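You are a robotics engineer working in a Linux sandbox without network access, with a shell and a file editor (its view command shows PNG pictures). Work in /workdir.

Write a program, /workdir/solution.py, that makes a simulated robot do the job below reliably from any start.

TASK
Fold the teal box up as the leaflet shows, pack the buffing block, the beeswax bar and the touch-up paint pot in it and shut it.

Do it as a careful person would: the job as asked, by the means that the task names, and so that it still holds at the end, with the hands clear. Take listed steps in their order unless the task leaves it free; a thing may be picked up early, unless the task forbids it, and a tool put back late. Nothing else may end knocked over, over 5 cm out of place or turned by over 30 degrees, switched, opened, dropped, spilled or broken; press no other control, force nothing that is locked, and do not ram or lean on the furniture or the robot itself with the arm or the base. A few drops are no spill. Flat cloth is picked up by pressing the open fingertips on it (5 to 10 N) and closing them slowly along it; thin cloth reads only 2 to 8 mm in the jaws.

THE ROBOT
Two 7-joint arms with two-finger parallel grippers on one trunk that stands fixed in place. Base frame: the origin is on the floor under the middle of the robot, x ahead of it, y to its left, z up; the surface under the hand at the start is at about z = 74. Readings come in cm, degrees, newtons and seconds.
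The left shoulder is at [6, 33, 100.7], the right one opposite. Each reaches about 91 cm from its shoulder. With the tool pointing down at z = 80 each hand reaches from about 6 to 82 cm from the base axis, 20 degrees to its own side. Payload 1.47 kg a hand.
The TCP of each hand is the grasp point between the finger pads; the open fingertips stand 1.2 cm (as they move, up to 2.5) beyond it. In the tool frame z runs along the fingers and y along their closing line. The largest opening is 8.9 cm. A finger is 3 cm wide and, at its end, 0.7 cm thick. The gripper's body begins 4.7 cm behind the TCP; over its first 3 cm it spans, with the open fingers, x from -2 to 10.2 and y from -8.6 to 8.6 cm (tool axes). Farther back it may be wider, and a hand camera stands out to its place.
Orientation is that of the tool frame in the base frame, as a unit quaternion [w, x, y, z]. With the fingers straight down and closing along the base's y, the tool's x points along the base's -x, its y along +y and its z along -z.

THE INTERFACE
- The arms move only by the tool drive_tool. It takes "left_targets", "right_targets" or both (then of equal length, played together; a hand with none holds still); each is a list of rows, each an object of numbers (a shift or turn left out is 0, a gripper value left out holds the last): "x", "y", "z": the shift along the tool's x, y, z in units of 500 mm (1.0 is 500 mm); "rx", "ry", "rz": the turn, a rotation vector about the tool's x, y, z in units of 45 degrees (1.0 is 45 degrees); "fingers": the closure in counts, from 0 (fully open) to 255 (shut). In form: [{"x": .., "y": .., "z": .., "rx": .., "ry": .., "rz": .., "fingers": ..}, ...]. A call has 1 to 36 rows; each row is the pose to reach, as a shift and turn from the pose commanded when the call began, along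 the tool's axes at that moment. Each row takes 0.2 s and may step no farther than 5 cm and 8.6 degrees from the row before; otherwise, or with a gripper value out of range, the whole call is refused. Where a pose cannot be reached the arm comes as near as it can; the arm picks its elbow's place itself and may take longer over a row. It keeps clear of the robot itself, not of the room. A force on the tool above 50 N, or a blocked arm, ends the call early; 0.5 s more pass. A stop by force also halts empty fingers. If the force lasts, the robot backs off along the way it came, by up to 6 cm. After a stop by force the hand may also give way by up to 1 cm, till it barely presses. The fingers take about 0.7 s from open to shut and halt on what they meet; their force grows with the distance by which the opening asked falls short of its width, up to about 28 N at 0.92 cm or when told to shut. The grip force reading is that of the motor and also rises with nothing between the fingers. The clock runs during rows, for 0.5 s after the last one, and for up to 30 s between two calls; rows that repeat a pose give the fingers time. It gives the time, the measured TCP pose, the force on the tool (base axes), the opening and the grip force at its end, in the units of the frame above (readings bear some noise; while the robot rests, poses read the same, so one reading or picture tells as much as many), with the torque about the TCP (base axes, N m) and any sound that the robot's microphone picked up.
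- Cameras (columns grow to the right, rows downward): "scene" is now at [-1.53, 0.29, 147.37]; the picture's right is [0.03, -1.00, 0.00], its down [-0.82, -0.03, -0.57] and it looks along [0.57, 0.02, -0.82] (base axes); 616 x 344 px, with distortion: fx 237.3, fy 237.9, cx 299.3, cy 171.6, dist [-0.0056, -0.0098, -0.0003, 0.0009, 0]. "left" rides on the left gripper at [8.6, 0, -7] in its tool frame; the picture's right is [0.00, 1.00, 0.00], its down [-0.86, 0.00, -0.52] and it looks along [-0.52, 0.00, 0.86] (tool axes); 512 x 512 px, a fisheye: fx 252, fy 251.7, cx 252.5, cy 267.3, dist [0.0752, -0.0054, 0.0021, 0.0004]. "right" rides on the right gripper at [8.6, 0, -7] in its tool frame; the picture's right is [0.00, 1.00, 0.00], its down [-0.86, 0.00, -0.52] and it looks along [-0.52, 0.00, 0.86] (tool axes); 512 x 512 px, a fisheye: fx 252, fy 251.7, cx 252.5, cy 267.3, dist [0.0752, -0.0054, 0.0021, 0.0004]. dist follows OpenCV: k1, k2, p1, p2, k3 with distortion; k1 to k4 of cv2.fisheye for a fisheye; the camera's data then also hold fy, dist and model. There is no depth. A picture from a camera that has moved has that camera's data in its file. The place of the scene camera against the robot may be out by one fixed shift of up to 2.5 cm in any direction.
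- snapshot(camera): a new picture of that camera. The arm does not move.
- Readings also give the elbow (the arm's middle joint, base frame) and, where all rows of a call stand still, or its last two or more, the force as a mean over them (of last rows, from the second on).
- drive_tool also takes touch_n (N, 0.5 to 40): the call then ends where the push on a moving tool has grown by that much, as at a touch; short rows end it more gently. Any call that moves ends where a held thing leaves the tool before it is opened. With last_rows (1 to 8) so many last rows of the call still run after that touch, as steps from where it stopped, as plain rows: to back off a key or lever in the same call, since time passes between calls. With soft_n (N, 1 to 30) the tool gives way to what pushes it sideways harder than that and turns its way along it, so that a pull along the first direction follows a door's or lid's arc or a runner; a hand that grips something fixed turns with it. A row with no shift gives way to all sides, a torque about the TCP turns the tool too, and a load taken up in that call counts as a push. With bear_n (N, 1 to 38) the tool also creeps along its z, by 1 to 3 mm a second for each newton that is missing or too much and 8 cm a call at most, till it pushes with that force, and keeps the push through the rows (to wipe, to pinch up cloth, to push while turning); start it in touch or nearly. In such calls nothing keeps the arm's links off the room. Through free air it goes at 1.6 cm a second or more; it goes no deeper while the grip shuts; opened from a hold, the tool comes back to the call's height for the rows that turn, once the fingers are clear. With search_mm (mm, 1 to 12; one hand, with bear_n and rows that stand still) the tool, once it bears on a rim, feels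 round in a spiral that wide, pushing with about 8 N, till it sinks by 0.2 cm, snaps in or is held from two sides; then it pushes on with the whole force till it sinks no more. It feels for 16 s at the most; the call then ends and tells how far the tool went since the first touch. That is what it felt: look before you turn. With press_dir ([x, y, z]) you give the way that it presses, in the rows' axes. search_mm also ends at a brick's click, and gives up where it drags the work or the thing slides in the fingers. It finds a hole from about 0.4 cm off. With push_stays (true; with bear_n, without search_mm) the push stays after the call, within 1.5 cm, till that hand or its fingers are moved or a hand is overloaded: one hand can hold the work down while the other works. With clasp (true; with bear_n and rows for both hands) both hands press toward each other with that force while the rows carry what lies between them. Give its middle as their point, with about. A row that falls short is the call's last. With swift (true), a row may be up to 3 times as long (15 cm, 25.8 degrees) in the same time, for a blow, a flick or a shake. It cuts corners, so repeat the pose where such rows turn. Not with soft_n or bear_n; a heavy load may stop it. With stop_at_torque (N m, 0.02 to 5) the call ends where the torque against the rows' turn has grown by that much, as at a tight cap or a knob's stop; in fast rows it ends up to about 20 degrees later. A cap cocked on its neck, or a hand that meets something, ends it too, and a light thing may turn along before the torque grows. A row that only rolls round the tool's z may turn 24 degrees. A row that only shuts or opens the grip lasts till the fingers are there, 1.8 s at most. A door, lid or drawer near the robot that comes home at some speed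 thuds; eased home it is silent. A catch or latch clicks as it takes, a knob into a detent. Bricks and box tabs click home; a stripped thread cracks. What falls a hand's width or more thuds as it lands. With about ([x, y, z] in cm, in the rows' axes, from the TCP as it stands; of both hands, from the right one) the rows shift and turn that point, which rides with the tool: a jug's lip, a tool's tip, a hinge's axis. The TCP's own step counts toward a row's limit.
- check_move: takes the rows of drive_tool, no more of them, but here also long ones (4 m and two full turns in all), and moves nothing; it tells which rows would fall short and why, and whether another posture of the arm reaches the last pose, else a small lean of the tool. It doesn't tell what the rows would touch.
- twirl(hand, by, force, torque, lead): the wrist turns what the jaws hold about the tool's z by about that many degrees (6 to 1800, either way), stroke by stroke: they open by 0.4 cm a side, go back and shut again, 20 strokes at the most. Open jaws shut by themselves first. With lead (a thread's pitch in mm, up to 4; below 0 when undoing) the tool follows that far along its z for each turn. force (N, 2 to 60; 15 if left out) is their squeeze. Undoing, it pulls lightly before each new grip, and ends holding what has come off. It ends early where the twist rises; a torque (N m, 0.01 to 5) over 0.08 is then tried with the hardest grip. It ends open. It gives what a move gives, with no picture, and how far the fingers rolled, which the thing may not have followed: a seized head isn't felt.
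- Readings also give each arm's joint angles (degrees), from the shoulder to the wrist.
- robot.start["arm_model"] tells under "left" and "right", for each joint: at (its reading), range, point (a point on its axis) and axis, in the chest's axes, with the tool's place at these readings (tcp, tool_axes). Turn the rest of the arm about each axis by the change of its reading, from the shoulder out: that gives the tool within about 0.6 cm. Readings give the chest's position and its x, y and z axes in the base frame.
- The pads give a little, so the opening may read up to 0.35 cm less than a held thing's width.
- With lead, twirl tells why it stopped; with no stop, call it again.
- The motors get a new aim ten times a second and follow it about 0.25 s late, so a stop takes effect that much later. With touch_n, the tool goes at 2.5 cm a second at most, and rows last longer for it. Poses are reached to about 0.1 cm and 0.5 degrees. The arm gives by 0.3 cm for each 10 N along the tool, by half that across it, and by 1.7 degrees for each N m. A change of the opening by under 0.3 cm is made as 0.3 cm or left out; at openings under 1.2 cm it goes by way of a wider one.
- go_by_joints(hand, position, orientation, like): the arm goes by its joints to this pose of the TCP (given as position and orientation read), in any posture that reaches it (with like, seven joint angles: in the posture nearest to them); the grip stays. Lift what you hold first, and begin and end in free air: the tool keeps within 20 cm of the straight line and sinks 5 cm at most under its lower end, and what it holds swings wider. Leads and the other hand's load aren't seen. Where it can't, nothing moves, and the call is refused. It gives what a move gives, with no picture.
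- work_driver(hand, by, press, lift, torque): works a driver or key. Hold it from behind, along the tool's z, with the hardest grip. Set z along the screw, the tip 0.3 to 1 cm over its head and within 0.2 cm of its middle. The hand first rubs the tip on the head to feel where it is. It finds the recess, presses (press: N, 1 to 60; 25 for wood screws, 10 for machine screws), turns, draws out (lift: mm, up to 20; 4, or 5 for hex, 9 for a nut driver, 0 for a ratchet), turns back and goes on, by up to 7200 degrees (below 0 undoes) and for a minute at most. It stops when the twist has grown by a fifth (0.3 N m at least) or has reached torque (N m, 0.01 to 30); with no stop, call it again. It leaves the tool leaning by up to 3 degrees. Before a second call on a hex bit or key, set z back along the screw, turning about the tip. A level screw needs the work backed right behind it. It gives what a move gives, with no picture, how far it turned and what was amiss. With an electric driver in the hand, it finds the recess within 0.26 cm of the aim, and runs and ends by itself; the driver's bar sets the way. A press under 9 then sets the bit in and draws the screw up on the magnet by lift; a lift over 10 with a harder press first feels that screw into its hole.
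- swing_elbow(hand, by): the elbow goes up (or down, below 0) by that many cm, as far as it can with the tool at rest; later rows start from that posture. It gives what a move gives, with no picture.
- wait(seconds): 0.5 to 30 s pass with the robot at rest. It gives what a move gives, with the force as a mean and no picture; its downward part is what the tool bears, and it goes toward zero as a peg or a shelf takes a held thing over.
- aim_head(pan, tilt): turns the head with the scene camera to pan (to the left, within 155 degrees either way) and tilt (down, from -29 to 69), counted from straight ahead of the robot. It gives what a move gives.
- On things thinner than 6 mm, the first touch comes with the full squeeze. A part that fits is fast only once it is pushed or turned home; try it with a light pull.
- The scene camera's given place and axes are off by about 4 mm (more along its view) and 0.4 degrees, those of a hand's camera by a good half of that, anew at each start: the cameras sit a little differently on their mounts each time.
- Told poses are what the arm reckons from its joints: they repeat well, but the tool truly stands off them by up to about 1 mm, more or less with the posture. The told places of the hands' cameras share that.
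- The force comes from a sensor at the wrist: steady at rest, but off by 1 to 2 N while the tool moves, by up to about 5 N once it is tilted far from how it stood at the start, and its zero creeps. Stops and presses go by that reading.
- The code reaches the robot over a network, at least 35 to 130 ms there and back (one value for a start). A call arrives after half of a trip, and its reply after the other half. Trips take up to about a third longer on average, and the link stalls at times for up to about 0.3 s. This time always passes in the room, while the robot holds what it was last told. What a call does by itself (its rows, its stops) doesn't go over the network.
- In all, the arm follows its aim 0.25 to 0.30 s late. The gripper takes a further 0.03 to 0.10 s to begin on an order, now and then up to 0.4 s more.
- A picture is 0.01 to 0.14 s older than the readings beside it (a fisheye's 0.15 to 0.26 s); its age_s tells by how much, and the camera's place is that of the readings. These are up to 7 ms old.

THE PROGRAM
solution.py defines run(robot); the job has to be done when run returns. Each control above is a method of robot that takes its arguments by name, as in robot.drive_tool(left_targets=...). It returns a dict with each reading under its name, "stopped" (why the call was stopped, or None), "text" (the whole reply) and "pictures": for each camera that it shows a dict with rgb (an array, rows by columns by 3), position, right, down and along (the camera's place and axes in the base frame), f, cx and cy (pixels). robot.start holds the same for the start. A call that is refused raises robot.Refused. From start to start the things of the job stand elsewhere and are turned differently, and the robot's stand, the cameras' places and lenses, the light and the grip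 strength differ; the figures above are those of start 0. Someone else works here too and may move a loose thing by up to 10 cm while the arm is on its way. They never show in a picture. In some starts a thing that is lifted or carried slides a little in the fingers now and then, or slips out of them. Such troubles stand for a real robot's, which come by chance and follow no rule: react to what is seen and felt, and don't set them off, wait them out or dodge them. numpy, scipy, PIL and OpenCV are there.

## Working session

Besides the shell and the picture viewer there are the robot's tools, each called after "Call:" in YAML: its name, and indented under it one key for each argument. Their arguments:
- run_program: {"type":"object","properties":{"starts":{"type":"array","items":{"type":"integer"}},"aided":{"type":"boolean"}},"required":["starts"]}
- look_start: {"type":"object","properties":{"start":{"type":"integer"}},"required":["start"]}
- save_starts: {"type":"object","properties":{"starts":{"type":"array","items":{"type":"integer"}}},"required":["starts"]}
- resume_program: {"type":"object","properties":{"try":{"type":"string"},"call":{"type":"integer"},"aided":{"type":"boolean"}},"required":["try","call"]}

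Start 0 reads:
time: 0.0
left_position: [42.57, 18.15, 103.91]
left_orientation: [-0.001, 0.0, 1.0, 0.0]
left_wrist_force: [0.0, 0.0, 0.0]
left_moment: [0.0, 0.0, 0.0]
left_opening: 8.87
left_gripper_force: 0.0
left_joint angles: [39.2, -16.9, -14.9, 121.7, -4.4, 74.8, -153.9]
left_elbow: [3.98, 36.4, 130.19]
right_position: [40.41, -22.5, 105.98]
right_orientation: [0.0, 0.0, 1.0, 0.0]
right_wrist_force: [0.0, 0.0, 0.0]
right_moment: [0.0, 0.0, 0.0]
right_opening: 8.87
right_gripper_force: 0.0
right_joint angles: [20.1, -23.2, -2.6, 124.4, -1.0, 78.9, -162.0]
right_elbow: [-0.19, -35.5, 129.7]
chest position: [0.02, 0.01, 100.7]
chest axes: [[1.0, 0.0, 0.0], [0.0, 1.0, 0.0], [0.0, 0.0, 1.0]]
head pan, tilt: [1.9, 55.3]
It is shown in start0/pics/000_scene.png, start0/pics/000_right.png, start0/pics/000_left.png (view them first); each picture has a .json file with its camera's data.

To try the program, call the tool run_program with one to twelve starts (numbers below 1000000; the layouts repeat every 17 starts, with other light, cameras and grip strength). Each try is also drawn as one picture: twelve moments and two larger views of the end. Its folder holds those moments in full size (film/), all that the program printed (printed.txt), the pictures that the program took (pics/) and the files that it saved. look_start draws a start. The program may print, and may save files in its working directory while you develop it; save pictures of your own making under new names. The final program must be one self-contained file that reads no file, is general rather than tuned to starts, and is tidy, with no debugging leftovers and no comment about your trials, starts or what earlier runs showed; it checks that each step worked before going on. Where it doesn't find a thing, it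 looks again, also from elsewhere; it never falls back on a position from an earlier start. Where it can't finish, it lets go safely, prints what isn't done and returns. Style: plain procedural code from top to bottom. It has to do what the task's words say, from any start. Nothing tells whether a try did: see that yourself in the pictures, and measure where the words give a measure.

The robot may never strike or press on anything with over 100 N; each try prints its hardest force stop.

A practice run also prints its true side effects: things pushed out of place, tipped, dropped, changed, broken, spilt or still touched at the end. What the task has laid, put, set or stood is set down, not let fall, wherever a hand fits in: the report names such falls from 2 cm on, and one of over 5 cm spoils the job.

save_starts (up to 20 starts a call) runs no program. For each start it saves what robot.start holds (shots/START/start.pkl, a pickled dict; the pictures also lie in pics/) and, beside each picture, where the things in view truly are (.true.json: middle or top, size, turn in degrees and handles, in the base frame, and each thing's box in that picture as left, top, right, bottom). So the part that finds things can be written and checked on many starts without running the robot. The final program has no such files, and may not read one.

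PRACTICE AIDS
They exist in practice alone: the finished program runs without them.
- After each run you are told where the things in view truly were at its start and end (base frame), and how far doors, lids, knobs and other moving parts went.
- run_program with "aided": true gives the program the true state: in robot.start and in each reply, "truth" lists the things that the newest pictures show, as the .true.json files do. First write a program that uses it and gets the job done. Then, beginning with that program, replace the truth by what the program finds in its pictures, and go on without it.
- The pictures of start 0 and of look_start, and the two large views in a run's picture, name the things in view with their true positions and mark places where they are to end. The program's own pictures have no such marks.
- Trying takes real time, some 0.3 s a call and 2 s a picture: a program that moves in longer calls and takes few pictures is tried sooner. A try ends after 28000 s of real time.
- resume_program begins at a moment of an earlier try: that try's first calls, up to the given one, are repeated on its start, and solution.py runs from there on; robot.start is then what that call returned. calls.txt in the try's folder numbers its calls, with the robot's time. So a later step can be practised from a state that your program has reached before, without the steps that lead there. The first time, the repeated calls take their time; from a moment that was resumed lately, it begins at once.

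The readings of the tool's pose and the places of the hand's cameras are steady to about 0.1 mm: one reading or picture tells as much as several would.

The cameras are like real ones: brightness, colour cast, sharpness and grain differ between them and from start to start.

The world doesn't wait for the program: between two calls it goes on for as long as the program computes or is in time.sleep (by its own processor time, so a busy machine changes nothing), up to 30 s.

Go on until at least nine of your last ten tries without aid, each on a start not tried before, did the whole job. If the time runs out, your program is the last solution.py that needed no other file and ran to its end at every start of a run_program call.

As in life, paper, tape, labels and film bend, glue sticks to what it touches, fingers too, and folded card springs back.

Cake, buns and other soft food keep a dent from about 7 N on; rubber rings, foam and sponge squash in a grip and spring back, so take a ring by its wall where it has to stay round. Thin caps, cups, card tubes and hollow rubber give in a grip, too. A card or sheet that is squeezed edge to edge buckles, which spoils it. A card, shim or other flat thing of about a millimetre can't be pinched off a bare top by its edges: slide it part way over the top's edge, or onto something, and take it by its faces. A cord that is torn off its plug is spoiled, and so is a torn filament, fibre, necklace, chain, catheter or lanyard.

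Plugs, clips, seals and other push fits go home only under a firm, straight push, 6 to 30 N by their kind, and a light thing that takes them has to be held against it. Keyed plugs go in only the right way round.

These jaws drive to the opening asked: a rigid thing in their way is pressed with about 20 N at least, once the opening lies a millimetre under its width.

```bash
cd /workdir; ls -laR . | head -50; cat start0/pics/*.json; nproc; free -g; python3 -V; pip list 2>/dev/null
```

```text
.:
total 16
drwxr-xr-x  4 agent agent 4096 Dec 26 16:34 .
drwxr-xr-x 22 root  root  4096 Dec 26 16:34 ..
drwxr-xr-x  2 agent agent 4096 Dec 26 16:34 pics
drwxr-xr-x  3 agent agent 4096 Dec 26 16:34 start0

./pics:
total 8
drwxr-xr-x 2 agent agent 4096 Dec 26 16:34 .
drwxr-xr-x 4 agent agent 4096 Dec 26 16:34 ..

./start0:
total 12
drwxr-xr-x 3 agent agent 4096 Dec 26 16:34 .
drwxr-xr-x 4 agent agent 4096 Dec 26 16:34 ..
drwxr-xr-x 2 agent agent 4096 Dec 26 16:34 pics

./start0/pics:
total 1076
drwxr-xr-x 2 agent agent   4096 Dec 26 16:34 .
drwxr-xr-x 3 agent agent   4096 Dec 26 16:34 ..
-rw-r--r-- 1 agent agent    264 Jan  1  1970 000_left.json
-rw-r--r-- 1 agent agent 390019 Jan  1  1970 000_left.png
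-rw-r--r-- 1 agent agent    267 Jan  1  1970 000_right.json
-rw-r--r-- 1 agent agent 369273 Jan  1  1970 000_right.png
-rw-r--r-- 1 agent agent    273 Jan  1  1970 000_scene.json
-rw-r--r-- 1 agent agent 313432 Jan  1  1970 000_scene.png
{"position": [34.0, 18.18, 110.98], "right": [-0.0012, 1.0, 0.0013], "down": [0.857, 0.0004, 0.5154], "along": [0.5154, 0.0018, -0.857], "f": 252.0, "cx": 252.5, "cy": 267.3, "fy": 251.7, "dist": [0.0752, -0.0054, 0.0021, 0.0004], "model": "fisheye", "age_s": 0.2}{"position": [31.8, -22.48, 113.1], "right": [-0.001, 1.0, 0.0011], "down": [0.8565, 0.0002, 0.5161], "along": [0.5161, 0.0014, -0.8565], "f": 252.0, "cx": 252.5, "cy": 267.3, "fy": 251.7, "dist": [0.0752, -0.0054, 0.0021, 0.0004], "model": "fisheye", "age_s": 0.258}{"position": [-1.53, 0.29, 147.37], "right": [0.034, -0.9994, 0.0], "down": [-0.8214, -0.028, -0.5697], "along": [0.5693, 0.0194, -0.8219], "f": 237.3, "cx": 299.3, "cy": 171.6, "fy": 237.9, "dist": [-0.0056, -0.0098, -0.0003, 0.0009, 0], "model": "radial", "age_s": 0.096}2
               total        used        free      shared  buff/cache   available
Mem:               3           0           3           0           0           3
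Swap:              0           0           0
Python 3.13.15
```

View /workdir/start0/pics/000_scene.png

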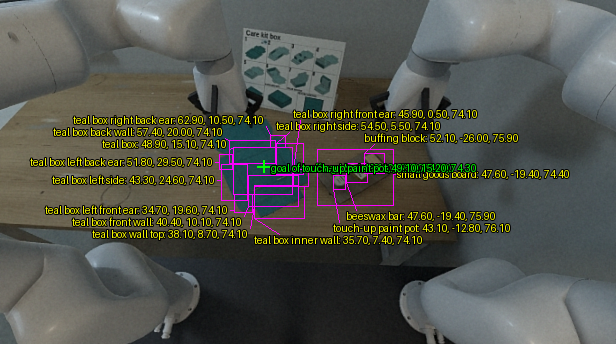

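View /workdir/start0/pics/000_right.png

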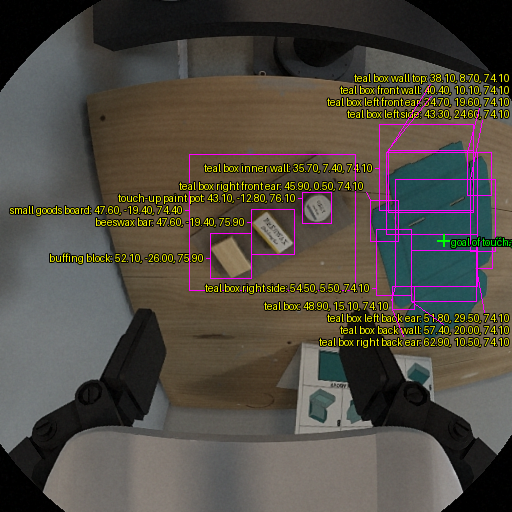

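View /workdir/start0/pics/000_left.png

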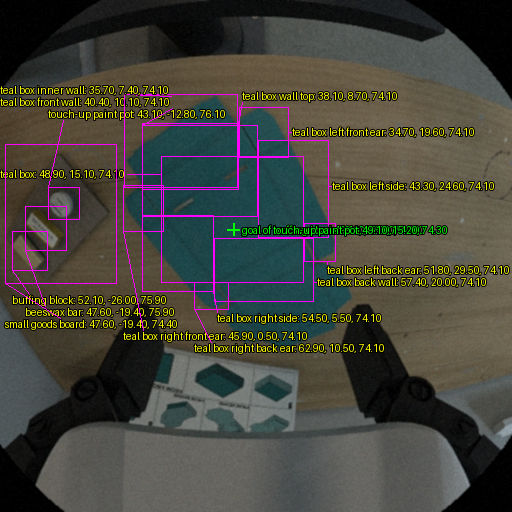

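Call:
save_starts:
  starts: [0,1,2,3,4,5,6,7,8,9,10,11,12,13,14,15,16]

```text
shots/0: start.pkl, pics/000_scene.true.json, pics/000_right.true.json, pics/000_left.true.json
shots/1: start.pkl, pics/000_scene.true.json, pics/000_right.true.json, pics/000_left.true.json
shots/2: start.pkl, pics/000_scene.true.json, pics/000_right.true.json, pics/000_left.true.json
shots/3: start.pkl, pics/000_scene.true.json, pics/000_right.true.json, pics/000_left.true.json
shots/4: start.pkl, pics/000_scene.true.json, pics/000_right.true.json, pics/000_left.true.json
shots/5: start.pkl, pics/000_scene.true.json, pics/000_right.true.json, pics/000_left.true.json
shots/6: start.pkl, pics/000_scene.true.json, pics/000_right.true.json, pics/000_left.true.json
shots/7: start.pkl, pics/000_scene.true.json, pics/000_right.true.json, pics/000_left.true.json
shots/8: start.pkl, pics/000_scene.true.json, pics/000_right.true.json, pics/000_left.true.json
shots/9: start.pkl, pics/000_scene.true.json, pics/000_right.true.json, pics/000_left.true.json
shots/10: start.pkl, pics/000_scene.true.json, pics/000_right.true.json, pics/000_left.true.json
shots/11: start.pkl, pics/000_scene.true.json, pics/000_right.true.json, pics/000_left.true.json
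shots/12: start.pkl, pics/000_scene.true.json, pics/000_right.true.json, pics/000_left.true.json
shots/13: start.pkl, pics/000_scene.true.json, pics/000_right.true.json, pics/000_left.true.json
shots/14: start.pkl, pics/000_scene.true.json, pics/000_right.true.json, pics/000_left.true.json
shots/15: start.pkl, pics/000_scene.true.json, pics/000_right.true.json, pics/000_left.true.json
shots/16: start.pkl, pics/000_scene.true.json, pics/000_right.true.json, pics/000_left.true.json
```

```bash
cd /workdir; ls -la shots/0 shots/0/pics; cat shots/0/pics/000_scene.true.json; echo; python3 -c "
import pickle
d=pickle.load(open('shots/0/start.pkl','rb'))
for k,v in d.items():
    if k=='pictures':
        for c,p in v.items(): print(c,{a:(b if a!='rgb' else b.shape) for a,b in p.items()})
    else: print(k,':',v)
"; python3 -c "
import numpy,scipy,cv2,PIL;print(numpy.__version__,scipy.__version__,cv2.__version__,PIL.__version__)
try:
    import matplotlib; print('mpl')
except Exception as e: print(e)
try:
    import mujoco; print('mj')
except Exception as e: print(e)
"
```

```text
shots/0:
total 2176
drwxr-xr-x  3 agent agent    4096 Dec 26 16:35 .
drwxr-xr-x 19 agent agent    4096 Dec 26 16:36 ..
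drwxr-xr-x  2 agent agent    4096 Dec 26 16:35 pics
-rw-r--r--  1 agent agent 2213608 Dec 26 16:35 start.pkl

shots/0/pics:
total 1068
drwxr-xr-x 2 agent agent   4096 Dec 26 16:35 .
drwxr-xr-x 3 agent agent   4096 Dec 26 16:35 ..
-rw-r--r-- 1 agent agent    264 Jan  1  1970 000_left.json
-rw-r--r-- 1 agent agent 388316 Jan  1  1970 000_left.png
-rw-r--r-- 1 agent agent   3148 Jan  1  1970 000_left.true.json
-rw-r--r-- 1 agent agent    267 Jan  1  1970 000_right.json
-rw-r--r-- 1 agent agent 361872 Jan  1  1970 000_right.png
-rw-r--r-- 1 agent agent   3157 Jan  1  1970 000_right.true.json
-rw-r--r-- 1 agent agent    273 Jan  1  1970 000_scene.json
-rw-r--r-- 1 agent agent 304862 Jan  1  1970 000_scene.png
-rw-r--r-- 1 agent agent   3157 Jan  1  1970 000_scene.true.json
{"time_s": 0.0, "things": [{"name": "teal box", "centre": [48.9, 15.1, 74.1], "size": [17.3, 14.8, 0.3], "yaw": -60.0, "tilt": 0, "foot_top_z": [74.0, 74.3], "box": [233, 147, 292, 194]}, {"name": "buffing block", "centre": [52.1, -26.0, 75.9], "size": [6.8, 4.2, 2.0], "yaw": 29.0, "tilt": 0, "foot_top_z": [74.9, 76.9], "box": [364, 153, 384, 173]}, {"name": "teal box inside", "top": [49.1, 15.2, 74.3], "size": [14.6, 11.1], "yaw": -60.0}, {"name": "beeswax bar", "centre": [47.6, -19.4, 75.9], "size": [7.0, 3.2, 2.0], "yaw": 40.0, "tilt": 0, "foot_top_z": [74.9, 76.9], "box": [346, 163, 367, 182]}, {"name": "touch-up paint pot", "centre": [43.1, -12.8, 76.1], "size": [4.2, 4.2, 2.5], "yaw": 34.0, "tilt": 0, "foot_top_z": [74.9, 77.4], "box": [333, 175, 345, 189]}, {"name": "teal box left side", "centre": [43.3, 24.6, 74.1], "moves": "turns", "axis": [0.86, 0.5, 0.0], "pivot": [44.6, 22.5, 74.1], "now": 0.0, "shut_open": [90.0, 0.0], "box": [221, 164, 247, 200]}, {"name": "teal box left front ear", "centre":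 [34.7, 19.6, 74.1], "handles": [[33.2, 17.6, 74.1]], "moves": "turns", "axis": [-0.5, 0.86, 0.0], "pivot": [37.2, 21.1, 74.1], "now": -0.0, "shut_open": [90.0, 0.0], "box": [234, 194, 252, 212]}, {"name": "teal box front wall", "centre": [40.4, 10.1, 74.1], "moves": "turns", "axis": [-0.5, 0.86, 0.0], "pivot": [42.5, 11.3, 74.1], "now": -0.0, "shut_open": [90.0, 0.0], "box": [248, 175, 298, 206]}, {"name": "teal box wall top", "centre": [38.1, 8.7, 74.1], "moves": "turns", "axis": [-0.5, 0.86, 0.0], "pivot": [38.4, 8.9, 74.1], "now": -0.0, "shut_open": [90.0, 0.0], "box": [254, 185, 298, 206]}, {"name": "teal box inner wall", "centre": [35.7, 7.4, 74.1], "handles": [[34.4, 6.6, 74.1]], "moves": "turns", "axis": [-0.5, 0.86, 0.0], "pivot": [37.8, 8.6, 74.1], "now": 0.0, "shut_open": [90.0, 0.0], "box": [254, 186, 304, 218]}, {"name": "small goods board", "centre": [47.6, -19.4, 74.4], "size": [13.0, 25.0, 0.9], "yaw": 34.0, "tilt": 0, "foot_top_z": [74.0, 74.9], "box": [317, 149, 393, 205]}, {"name": "teal box left back ear", "centre": [51.8, 29.5, 74.1], "handles": [[54.0, 29.7, 74.1]], "moves": "turns", "axis": [0.5, -0.86, 0.0], "pivot": [49.4, 28.2, 74.1], "now": 0.0, "shut_open": [90.0, 0.0], "box": [219, 154, 232, 169]}, {"name": "teal box back wall", "centre": [57.4, 20.0, 74.1], "moves": "turns", "axis": [0.5, -0.86, 0.0], "pivot": [55.3, 18.8, 74.1], "now": -0.0, "shut_open": [90.0, 0.0], "box": [229, 140, 275, 163]}, {"name": "teal box right side", "centre": [54.5, 5.5, 74.1], "moves": "turns", "axis": [-0.86, -0.5, 0.0], "pivot": [53.3, 7.6, 74.1], "now": 0.0, "shut_open": [90.0, 0.0], "box": [276, 143, 303, 174]}, {"name": "teal box right front ear", "centre": [45.9, 0.5, 74.1], "handles": [[43.7, -0.3, 74.1]], "moves": "turns", "axis": [-0.5, 0.86, 0.0], "pivot":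 [48.4, 1.9, 74.1], "now": -0.0, "shut_open": [90.0, 0.0], "box": [293, 169, 308, 186]}, {"name": "teal box right back ear", "centre": [62.9, 10.5, 74.1], "handles": [[64.5, 11.8, 74.1]], "moves": "turns", "axis": [0.5, -0.86, 0.0], "pivot": [60.6, 9.0, 74.1], "now": 0.0, "shut_open": [90.0, 0.0], "box": [270, 135, 285, 147]}]}
stopped : None
text : time: 0.0
left_position: [42.57, 18.15, 103.91]
left_orientation: [-0.001, 0.0, 1.0, 0.0]
left_wrist_force: [0.0, 0.0, 0.0]
left_moment: [0.0, 0.0, 0.0]
left_opening: 8.87
left_gripper_force: 0.0
left_joint angles: [39.2, -16.9, -14.9, 121.7, -4.4, 74.8, -153.9]
left_elbow: [3.98, 36.4, 130.19]
right_position: [40.41, -22.5, 105.98]
right_orientation: [0.0, 0.0, 1.0, 0.0]
right_wrist_force: [0.0, 0.0, 0.0]
right_moment: [0.0, 0.0, 0.0]
right_opening: 8.87
right_gripper_force: 0.0
right_joint angles: [20.1, -23.2, -2.6, 124.4, -1.0, 78.9, -162.0]
right_elbow: [-0.19, -35.5, 129.7]
chest position: [0.02, 0.01, 100.7]
chest axes: [[1.0, 0.0, 0.0], [0.0, 1.0, 0.0], [0.0, 0.0, 1.0]]
head pan, tilt: [1.9, 55.3]
time : 0.0
left_position : [42.57, 18.15, 103.91]
left_orientation : [-0.001, 0.0, 1.0, 0.0]
left_wrist_force : [0.0, 0.0, 0.0]
left_moment : [0.0, 0.0, 0.0]
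left_opening : 8.87
left_gripper_force : 0.0
left_joint angles : [39.2, -16.9, -14.9, 121.7, -4.4, 74.8, -153.9]
left_elbow : [3.98, 36.4, 130.19]
right_position : [40.41, -22.5, 105.98]
right_orientation : [0.0, 0.0, 1.0, 0.0]
right_wrist_force : [0.0, 0.0, 0.0]
right_moment : [0.0, 0.0, 0.0]
right_opening : 8.87
right_gripper_force : 0.0
right_joint angles : [20.1, -23.2, -2.6, 124.4, -1.0, 78.9, -162.0]
right_elbow : [-0.19, -35.5, 129.7]
chest position : [0.02, 0.01, 100.7]
chest axes : [[1.0, 0.0, 0.0], [0.0, 1.0, 0.0], [0.0, 0.0, 1.0]]
head pan, tilt : [1.9, 55.3]
scene {'position': array([ -1.53,   0.29, 147.37]), 'right': array([ 0.034 , -0.9994,  0.    ]), 'down': array([-0.8214, -0.028 , -0.5697]), 'along': array([ 0.5693,  0.0194, -0.8219]), 'f': 237.3, 'cx': 299.3, 'cy': 171.6, 'fy': 237.9, 'dist': array([-0.0056, -0.0098, -0.0003,  0.0009,  0.    ]), 'model': 'radial', 'age_s': 0.096, 'rgb': (344, 616, 3)}
right {'position': array([ 31.8 , -22.48, 113.1 ]), 'right': array([-0.001 ,  1.    ,  0.0011]), 'down': array([8.565e-01, 2.000e-04, 5.161e-01]), 'along': array([ 0.5161,  0.0014, -0.8565]), 'f': 252.0, 'cx': 252.5, 'cy': 267.3, 'fy': 251.7, 'dist': array([ 0.0752, -0.0054,  0.0021,  0.0004]), 'model': 'fisheye', 'age_s': 0.258, 'rgb': (512, 512, 3)}
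left {'position': array([ 34.  ,  18.18, 110.98]), 'right': array([-0.0012,  1.    ,  0.0013]), 'down': array([8.570e-01, 4.000e-04, 5.154e-01]), 'along': array([ 0.5154,  0.0018, -0.857 ]), 'f': 252.0, 'cx': 252.5, 'cy': 267.3, 'fy': 251.7, 'dist': array([ 0.0752, -0.0054,  0.0021,  0.0004]), 'model': 'fisheye', 'age_s': 0.2, 'rgb': (512, 512, 3)}
arm_model : {'left': {'at': [39.19, -16.9, -14.92, 121.7, -4.43, 74.81, -153.93], 'range': [[-175.0, 175.0], [-116.0, 118.0], [-175.0, 175.0], [-3.0, 181.0], [-175.0, 175.0], [-95.0, 178.0], [-175.0, 175.0]], 'point': [[6.0, 33.0, 0.0], [6.0, 33.0, 0.0], [-0.6, 38.38, 28.03], [4.01, 36.36, 29.51], [35.78, 21.49, 27.93], [35.78, 21.49, 27.93], [42.59, 18.16, 18.21]], 'axis': [[0.0, 0.0, -1.0], [0.632, 0.775, 0.0], [0.2253, -0.1837, -0.9568], [0.4198, 0.9045, -0.0749], [-0.8664, 0.4239, 0.2638], [0.4394, 0.8983, -0.0003], [0.0017, -0.0005, 1.0]], 'slides': [False, False, False, False, False, False, False], 'tcp': [42.57, 18.16, 3.23], 'tool_axes': [[-1.0, 0.0, 0.0017], [0.0, 1.0, 0.0005], [-0.0017, 0.0005, -1.0]]}, 'right': {'at': [20.13, -23.23, -2.6, 124.38, -1.02, 78.87, -162.05], 'range': [[-175.0, 175.0], [-116.0, 118.0], [-175.0, 175.0], [-3.0, 181.0], [-175.0, 175.0], [-95.0, 178.0], [-175.0, 175.0]], 'point': [[6.0, -33.0, 0.0], [6.0, -33.0, 0.0], [-4.85, -36.98, 26.92], [-0.25, -35.54, 28.99], [33.19, -24.87, 29.96], [33.19, -24.87, 29.96], [40.42, -22.53, 20.26]], 'axis': [[0.0, 0.0, 1.0], [-0.3441, 0.9389, 0.0], [-0.3704, -0.1357, 0.9189], [-0.3045, 0.9523, 0.0179], [0.9334, 0.3021, -0.1937], [-0.3079, 0.9514, 0.0004], [-0.0007, 0.0002, -1.0]], 'slides': [False, False, False, False, False, False, False], 'tcp': [40.41, -22.52, 5.28], 'tool_axes': [[-1.0, 0.0003, 0.0007], [0.0003, 1.0, 0.0002], [-0.0007, 0.0002, -1.0]]}}
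2.3.5 1.16.1 4.12.0 12.3.0
No module named 'matplotlib'
mj
```

```bash
cd /workdir; python3 -c "
from PIL import Image
ims=[Image.open(f'shots/{i}/pics/000_scene.png') for i in range(17)]
W,H=616,344
for k in range(2):
    m=Image.new('RGB',(W*3,H*3))
    for j,im in enumerate(ims[k*9:k*9+9]): m.paste(im,((j%3)*W,(j//3)*H))
    m.save(f'pics/m{k}.png')
"
```

```text
(no output)
```

View /workdir/pics/m0.png

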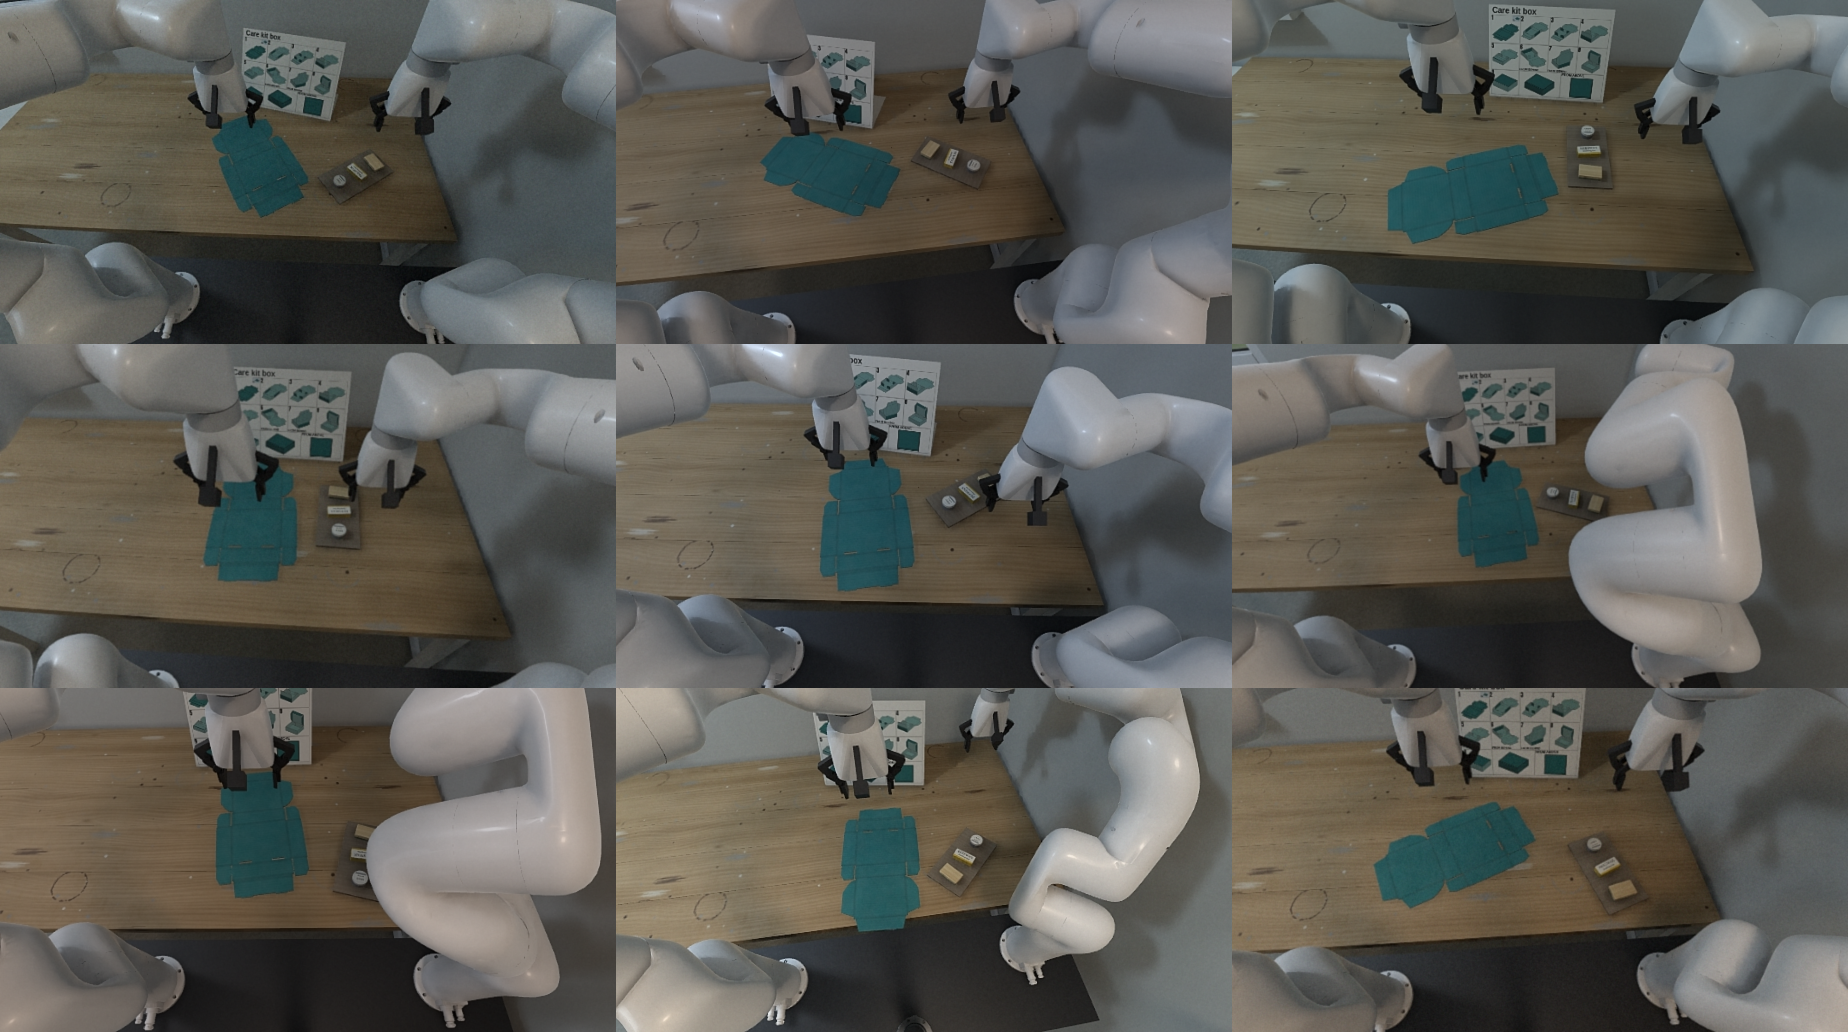

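View /workdir/pics/m1.png

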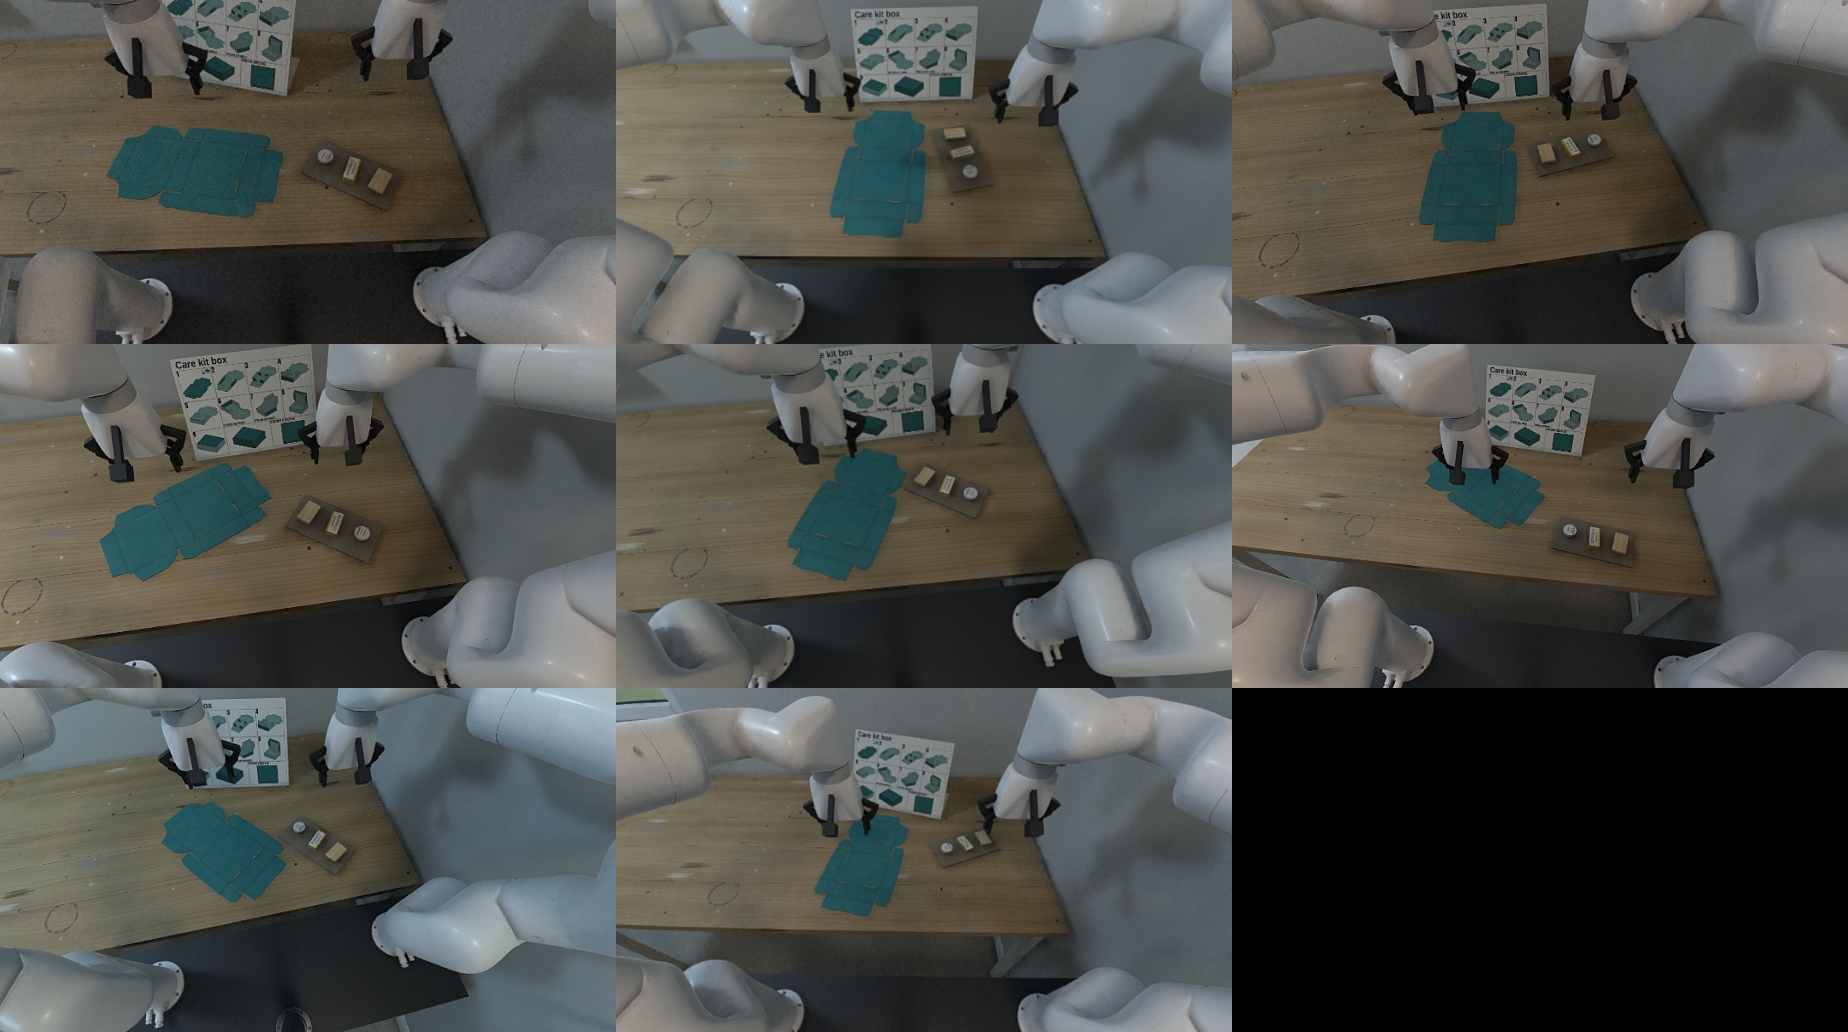

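```bash
cd /workdir; python3 -c "
import json
for i in range(17):
    d=json.load(open(f'shots/{i}/pics/000_scene.true.json'))
    print('--',i, len(d['things']))
    for t in d['things']:
        if 'size' in t: print('  ',t['name'],t.get('centre',t.get('top')),t['size'],t['yaw'],t.get('foot_top_z'))
"
```

```text
-- 0 16
   teal box [48.9, 15.1, 74.1] [17.3, 14.8, 0.3] -60.0 [74.0, 74.3]
   buffing block [52.1, -26.0, 75.9] [6.8, 4.2, 2.0] 29.0 [74.9, 76.9]
   teal box inside [49.1, 15.2, 74.3] [14.6, 11.1] -60.0 None
   beeswax bar [47.6, -19.4, 75.9] [7.0, 3.2, 2.0] 40.0 [74.9, 76.9]
   touch-up paint pot [43.1, -12.8, 76.1] [4.2, 4.2, 2.5] 34.0 [74.9, 77.4]
   small goods board [47.6, -19.4, 74.4] [13.0, 25.0, 0.9] 34.0 [74.0, 74.9]
-- 1 16
   teal box [53.4, 17.2, 74.1] [17.3, 14.8, 0.3] -27.0 [74.0, 74.3]
   buffing block [58.2, -13.3, 75.9] [6.8, 4.2, 2.0] 140.0 [74.9, 76.9]
   teal box inside [53.5, 17.3, 74.3] [14.6, 11.1] -27.0 None
   beeswax bar [53.6, -19.9, 75.9] [7.0, 3.2, 2.0] 151.0 [74.9, 76.9]
   touch-up paint pot [49.0, -26.4, 76.1] [4.2, 4.2, 2.5] 145.0 [74.9, 77.4]
   small goods board [53.6, -19.9, 74.4] [13.0, 25.0, 0.9] 145.0 [74.0, 74.9]
-- 2 16
   teal box [46.1, 13.7, 74.1] [17.3, 14.8, 0.3] 19.0 [74.0, 74.3]
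   buffing block [50.9, -14.7, 75.9] [6.8, 4.2, 2.0] -95.0 [74.9, 76.9]
   teal box inside [46.1, 13.8, 74.3] [14.6, 11.1] 19.0 None
   beeswax bar [58.9, -14.8, 75.9] [7.0, 3.2, 2.0] -84.0 [74.9, 76.9]
   touch-up paint pot [66.9, -14.8, 76.1] [4.2, 4.2, 2.5] -90.0 [74.9, 77.4]
   small goods board [58.9, -14.8, 74.4] [13.0, 25.0, 0.9] -90.0 [74.0, 74.9]
-- 3 16
   teal box [53.0, 18.4, 74.1] [17.3, 14.8, 0.3] -86.0 [74.0, 74.3]
   buffing block [67.5, -8.2, 75.9] [6.8, 4.2, 2.0] 83.0 [74.9, 76.9]
   teal box inside [53.1, 18.4, 74.3] [14.6, 11.1] -86.0 None
   beeswax bar [59.6, -7.8, 75.9] [7.0, 3.2, 2.0] 94.0 [74.9, 76.9]
   touch-up paint pot [51.6, -7.5, 76.1] [4.2, 4.2, 2.5] 88.0 [74.9, 77.4]
   small goods board [59.6, -7.8, 74.4] [13.0, 25.0, 0.9] 88.0 [74.0, 74.9]
-- 4 16
   teal box [40.1, 15.8, 74.1] [17.3, 14.8, 0.3] -82.0 [74.0, 74.3]
   buffing block [58.3, -22.8, 75.9] [6.8, 4.2, 2.0] 28.0 [74.9, 76.9]
   teal box inside [40.3, 15.8, 74.3] [14.6, 11.1] -82.0 None
   beeswax bar [53.9, -16.0, 75.9] [7.0, 3.2, 2.0] 39.0 [74.9, 76.9]
   touch-up paint pot [49.6, -9.3, 76.1] [4.2, 4.2, 2.5] 33.0 [74.9, 77.4]
   small goods board [53.9, -16.0, 74.4] [13.0, 25.0, 0.9] 33.0 [74.0, 74.9]
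-- 5 16
   teal box [51.9, 8.8, 74.1] [17.3, 14.8, 0.3] -82.0 [74.0, 74.3]
   buffing block [55.2, -26.8, 75.9] [6.8, 4.2, 2.0] -26.0 [74.9, 76.9]
   teal box inside [52.0, 8.9, 74.3] [14.6, 11.1] -82.0 None
   beeswax bar [58.0, -19.4, 75.9] [7.0, 3.2, 2.0] -15.0 [74.9, 76.9]
   touch-up paint pot [60.8, -11.9, 76.1] [4.2, 4.2, 2.5] -21.0 [74.9, 77.4]
   small goods board [58.0, -19.4, 74.4] [13.0, 25.0, 0.9] -21.0 [74.0, 74.9]
-- 6 16
   teal box [46.0, 11.5, 74.1] [17.3, 14.8, 0.3] -83.0 [74.0, 74.3]
   buffing block [47.4, -20.8, 75.9] [6.8, 4.2, 2.0] 70.0 [74.9, 76.9]
   teal box inside [46.1, 11.5, 74.3] [14.6, 11.1] -83.0 None
   beeswax bar [39.6, -18.7, 75.9] [7.0, 3.2, 2.0] 81.0 [74.9, 76.9]
   touch-up paint pot [31.9, -16.7, 76.1] [4.2, 4.2, 2.5] 75.0 [74.9, 77.4]
   small goods board [39.6, -18.7, 74.4] [13.0, 25.0, 0.9] 75.0 [74.0, 74.9]
-- 7 16
   teal box [46.7, 4.6, 74.1] [17.3, 14.8, 0.3] 87.0 [74.0, 74.3]
   buffing block [31.2, -17.7, 75.9] [6.8, 4.2, 2.0] -140.0 [74.9, 76.9]
   teal box inside [46.5, 4.6, 74.3] [14.6, 11.1] 87.0 None
   beeswax bar [36.8, -23.4, 75.9] [7.0, 3.2, 2.0] -129.0 [74.9, 76.9]
   touch-up paint pot [42.4, -29.1, 76.1] [4.2, 4.2, 2.5] -135.0 [74.9, 77.4]
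   small goods board [36.8, -23.4, 74.4] [13.0, 25.0, 0.9] -135.0 [74.0, 74.9]
-- 8 16
   teal box [49.1, 13.9, 74.1] [17.3, 14.8, 0.3] 24.0 [74.0, 74.3]
   buffing block [29.2, -27.9, 75.9] [6.8, 4.2, 2.0] -76.0 [74.9, 76.9]
   teal box inside [49.1, 14.1, 74.3] [14.6, 11.1] 24.0 None
   beeswax bar [36.7, -25.3, 75.9] [7.0, 3.2, 2.0] -65.0 [74.9, 76.9]
   touch-up paint pot [44.3, -22.6, 76.1] [4.2, 4.2, 2.5] -71.0 [74.9, 77.4]
   small goods board [36.7, -25.3, 74.4] [13.0, 25.0, 0.9] -71.0 [74.0, 74.9]
-- 9 16
   teal box [41.6, 20.5, 74.1] [17.3, 14.8, 0.3] -10.0 [74.0, 74.3]
   buffing block [34.7, -23.8, 75.9] [6.8, 4.2, 2.0] -35.0 [74.9, 76.9]
   teal box inside [41.6, 20.7, 74.3] [14.6, 11.1] -10.0 None
   beeswax bar [38.7, -16.8, 75.9] [7.0, 3.2, 2.0] -24.0 [74.9, 76.9]
   touch-up paint pot [42.6, -9.9, 76.1] [4.2, 4.2, 2.5] -30.0 [74.9, 77.4]
   small goods board [38.7, -16.8, 74.4] [13.0, 25.0, 0.9] -30.0 [74.0, 74.9]
-- 10 16
   teal box [42.3, 11.4, 74.1] [17.3, 14.8, 0.3] -94.0 [74.0, 74.3]
   buffing block [59.4, -12.2, 75.9] [6.8, 4.2, 2.0] 97.0 [74.9, 76.9]
   teal box inside [42.5, 11.4, 74.3] [14.6, 11.1] -94.0 None
   beeswax bar [51.5, -13.9, 75.9] [7.0, 3.2, 2.0] 108.0 [74.9, 76.9]
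   touch-up paint pot [43.7, -15.5, 76.1] [4.2, 4.2, 2.5] 102.0 [74.9, 77.4]
   small goods board [51.5, -13.9, 74.4] [13.0, 25.0, 0.9] 102.0 [74.0, 74.9]
-- 11 16
   teal box [44.6, 9.3, 74.1] [17.3, 14.8, 0.3] -98.0 [74.0, 74.3]
   buffing block [51.2, -14.4, 75.9] [6.8, 4.2, 2.0] -176.0 [74.9, 76.9]
   teal box inside [44.8, 9.3, 74.3] [14.6, 11.1] -98.0 None
   beeswax bar [52.5, -22.3, 75.9] [7.0, 3.2, 2.0] -165.0 [74.9, 76.9]
   touch-up paint pot [53.8, -30.2, 76.1] [4.2, 4.2, 2.5] -171.0 [74.9, 77.4]
   small goods board [52.5, -22.3, 74.4] [13.0, 25.0, 0.9] -171.0 [74.0, 74.9]
-- 12 16
   teal box [52.6, 18.2, 74.1] [17.3, 14.8, 0.3] 26.0 [74.0, 74.3]
   buffing block [44.7, -11.4, 75.9] [6.8, 4.2, 2.0] 140.0 [74.9, 76.9]
   teal box inside [52.5, 18.4, 74.3] [14.6, 11.1] 26.0 None
   beeswax bar [40.0, -17.9, 75.9] [7.0, 3.2, 2.0] 151.0 [74.9, 76.9]
   touch-up paint pot [35.4, -24.5, 76.1] [4.2, 4.2, 2.5] 145.0 [74.9, 77.4]
   small goods board [40.0, -17.9, 74.4] [13.0, 25.0, 0.9] 145.0 [74.0, 74.9]
-- 13 16
   teal box [41.1, 16.0, 74.1] [17.3, 14.8, 0.3] -113.0 [74.0, 74.3]
   buffing block [54.2, -10.2, 75.9] [6.8, 4.2, 2.0] 142.0 [74.9, 76.9]
   teal box inside [41.2, 15.9, 74.3] [14.6, 11.1] -113.0 None
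   beeswax bar [49.8, -16.9, 75.9] [7.0, 3.2, 2.0] 153.0 [74.9, 76.9]
   touch-up paint pot [45.4, -23.6, 76.1] [4.2, 4.2, 2.5] 147.0 [74.9, 77.4]
   small goods board [49.8, -16.9, 74.4] [13.0, 25.0, 0.9] 147.0 [74.0, 74.9]
-- 14 16
   teal box [62.3, 22.2, 74.1] [17.3, 14.8, 0.3] -28.0 [74.0, 74.3]
   buffing block [42.5, -21.7, 75.9] [6.8, 4.2, 2.0] -15.0 [74.9, 76.9]
   teal box inside [62.4, 22.3, 74.3] [14.6, 11.1] -28.0 None
   beeswax bar [43.8, -13.9, 75.9] [7.0, 3.2, 2.0] -4.0 [74.9, 76.9]
   touch-up paint pot [45.1, -6.0, 76.1] [4.2, 4.2, 2.5] -10.0 [74.9, 77.4]
   small goods board [43.8, -13.9, 74.4] [13.0, 25.0, 0.9] -10.0 [74.0, 74.9]
-- 15 16
   teal box [43.1, 10.7, 74.1] [17.3, 14.8, 0.3] -49.0 [74.0, 74.3]
   buffing block [35.0, -23.9, 75.9] [6.8, 4.2, 2.0] -56.0 [74.9, 76.9]
   teal box inside [43.2, 10.8, 74.3] [14.6, 11.1] -49.0 None
   beeswax bar [41.2, -18.8, 75.9] [7.0, 3.2, 2.0] -45.0 [74.9, 76.9]
   touch-up paint pot [47.3, -13.7, 76.1] [4.2, 4.2, 2.5] -51.0 [74.9, 77.4]
   small goods board [41.2, -18.8, 74.4] [13.0, 25.0, 0.9] -51.0 [74.0, 74.9]
-- 16 16
   teal box [52.5, 18.8, 74.1] [17.3, 14.8, 0.3] -101.0 [74.0, 74.3]
   buffing block [67.0, -27.2, 75.9] [6.8, 4.2, 2.0] 18.0 [74.9, 76.9]
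   teal box inside [52.7, 18.7, 74.3] [14.6, 11.1] -101.0 None
   beeswax bar [63.9, -19.8, 75.9] [7.0, 3.2, 2.0] 29.0 [74.9, 76.9]
   touch-up paint pot [60.8, -12.4, 76.1] [4.2, 4.2, 2.5] 23.0 [74.9, 77.4]
   small goods board [63.9, -19.8, 74.4] [13.0, 25.0, 0.9] 23.0 [74.0, 74.9]
```

```bash
mkdir -p /workdir/dev; cd /workdir; cat > dev/lib0.py <<'EOF'
import numpy as np, json, pickle
from scipy.spatial.transform import Rotation as Rot
from PIL import Image
S = {}
def q2R(q): return Rot.from_quat([q[1],q[2],q[3],q[0]]).as_matrix()
def R2q(R):
    q=Rot.from_matrix(R).as_quat(); return [float(q[3]),float(q[0]),float(q[1]),float(q[2])]
def pose(h):
    r=S['r']; return np.array(r[h+'_position'],float), q2R(r[h+'_orientation'])
def frame(z,x):
    z=np.array(z,float); z/=np.linalg.norm(z); x=np.array(x,float); x-=z*(x@z); x/=np.linalg.norm(x)
    return np.column_stack([x,np.cross(z,x),z])
def move(robot,h,p,R,f=None,step=4.0,ang=8.0,**kw):
    p=np.array(p,float)
    while True:
        p0,R0=pose(h)
        d=R0.T@(p-p0); rv=Rot.from_matrix(R0.T@R).as_rotvec(degrees=True)
        n=max(1,int(np.ceil(max(np.linalg.norm(d)/step,np.linalg.norm(rv)/ang))))
        rows=[]
        for i in range(1,min(n,36)+1):
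            a=d*i/n/50; b=rv*i/n/45
            row=dict(x=a[0],y=a[1],z=a[2],rx=b[0],ry=b[1],rz=b[2])
            if f is not None: row['fingers']=f
            rows.append({k:float(v) for k,v in row.items()})
        S['r']=robot.drive_tool(**{h+'_targets':rows},**kw)
        if n<=36 or S['r']['stopped']: return S['r']
def snap(robot,cam,name):
    r=robot.snapshot(camera=cam); p=r['pictures'][cam]
    Image.fromarray(p['rgb']).save(name+'.png')
    pickle.dump((p,r.get('truth')),open(name+'.pkl','wb'))
    return r
EOF
cat dev/lib0.py > solution.py; cat >> solution.py <<'EOF'
def run(robot):
    S['r']=robot.start
    print(json.dumps(robot.start.get('truth')))
    print([a for a in dir(robot) if not a.startswith('_')])
    D=frame([0,0,-1],[-1,0,0])
    r=move(robot,'right',[45,-35,105],D)
    print(r['text']); print(r.keys(), r['pictures'].keys())
    # camera straight down
    a=np.radians(31)
    T=frame([-np.sin(a),0,-np.cos(a)],[-1,0,0])
    for i,(x,y,z) in enumerate([(48,11,92),(62,10,92),(36,12,92)]):
        r=move(robot,'left',[x,y,z],T,f=0)
        snap(robot,'left',f'top{i}')
    print(r['text'])
    a=np.radians(40)
    L=frame([np.sin(a),0,-np.cos(a)],[-1,0,0])
    for i,(x,y,z) in enumerate([(62,2,92),(68,2,88)]):
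        r=move(robot,'left',[x,y,z],L,f=0)
        print(r['text'])
        snap(robot,'left',f'leaf{i}')
    r=snap(robot,'scene','scene')
    print(r['text'])
    print(json.dumps(r.get('truth')))
EOF
```

```text
(no output)
```

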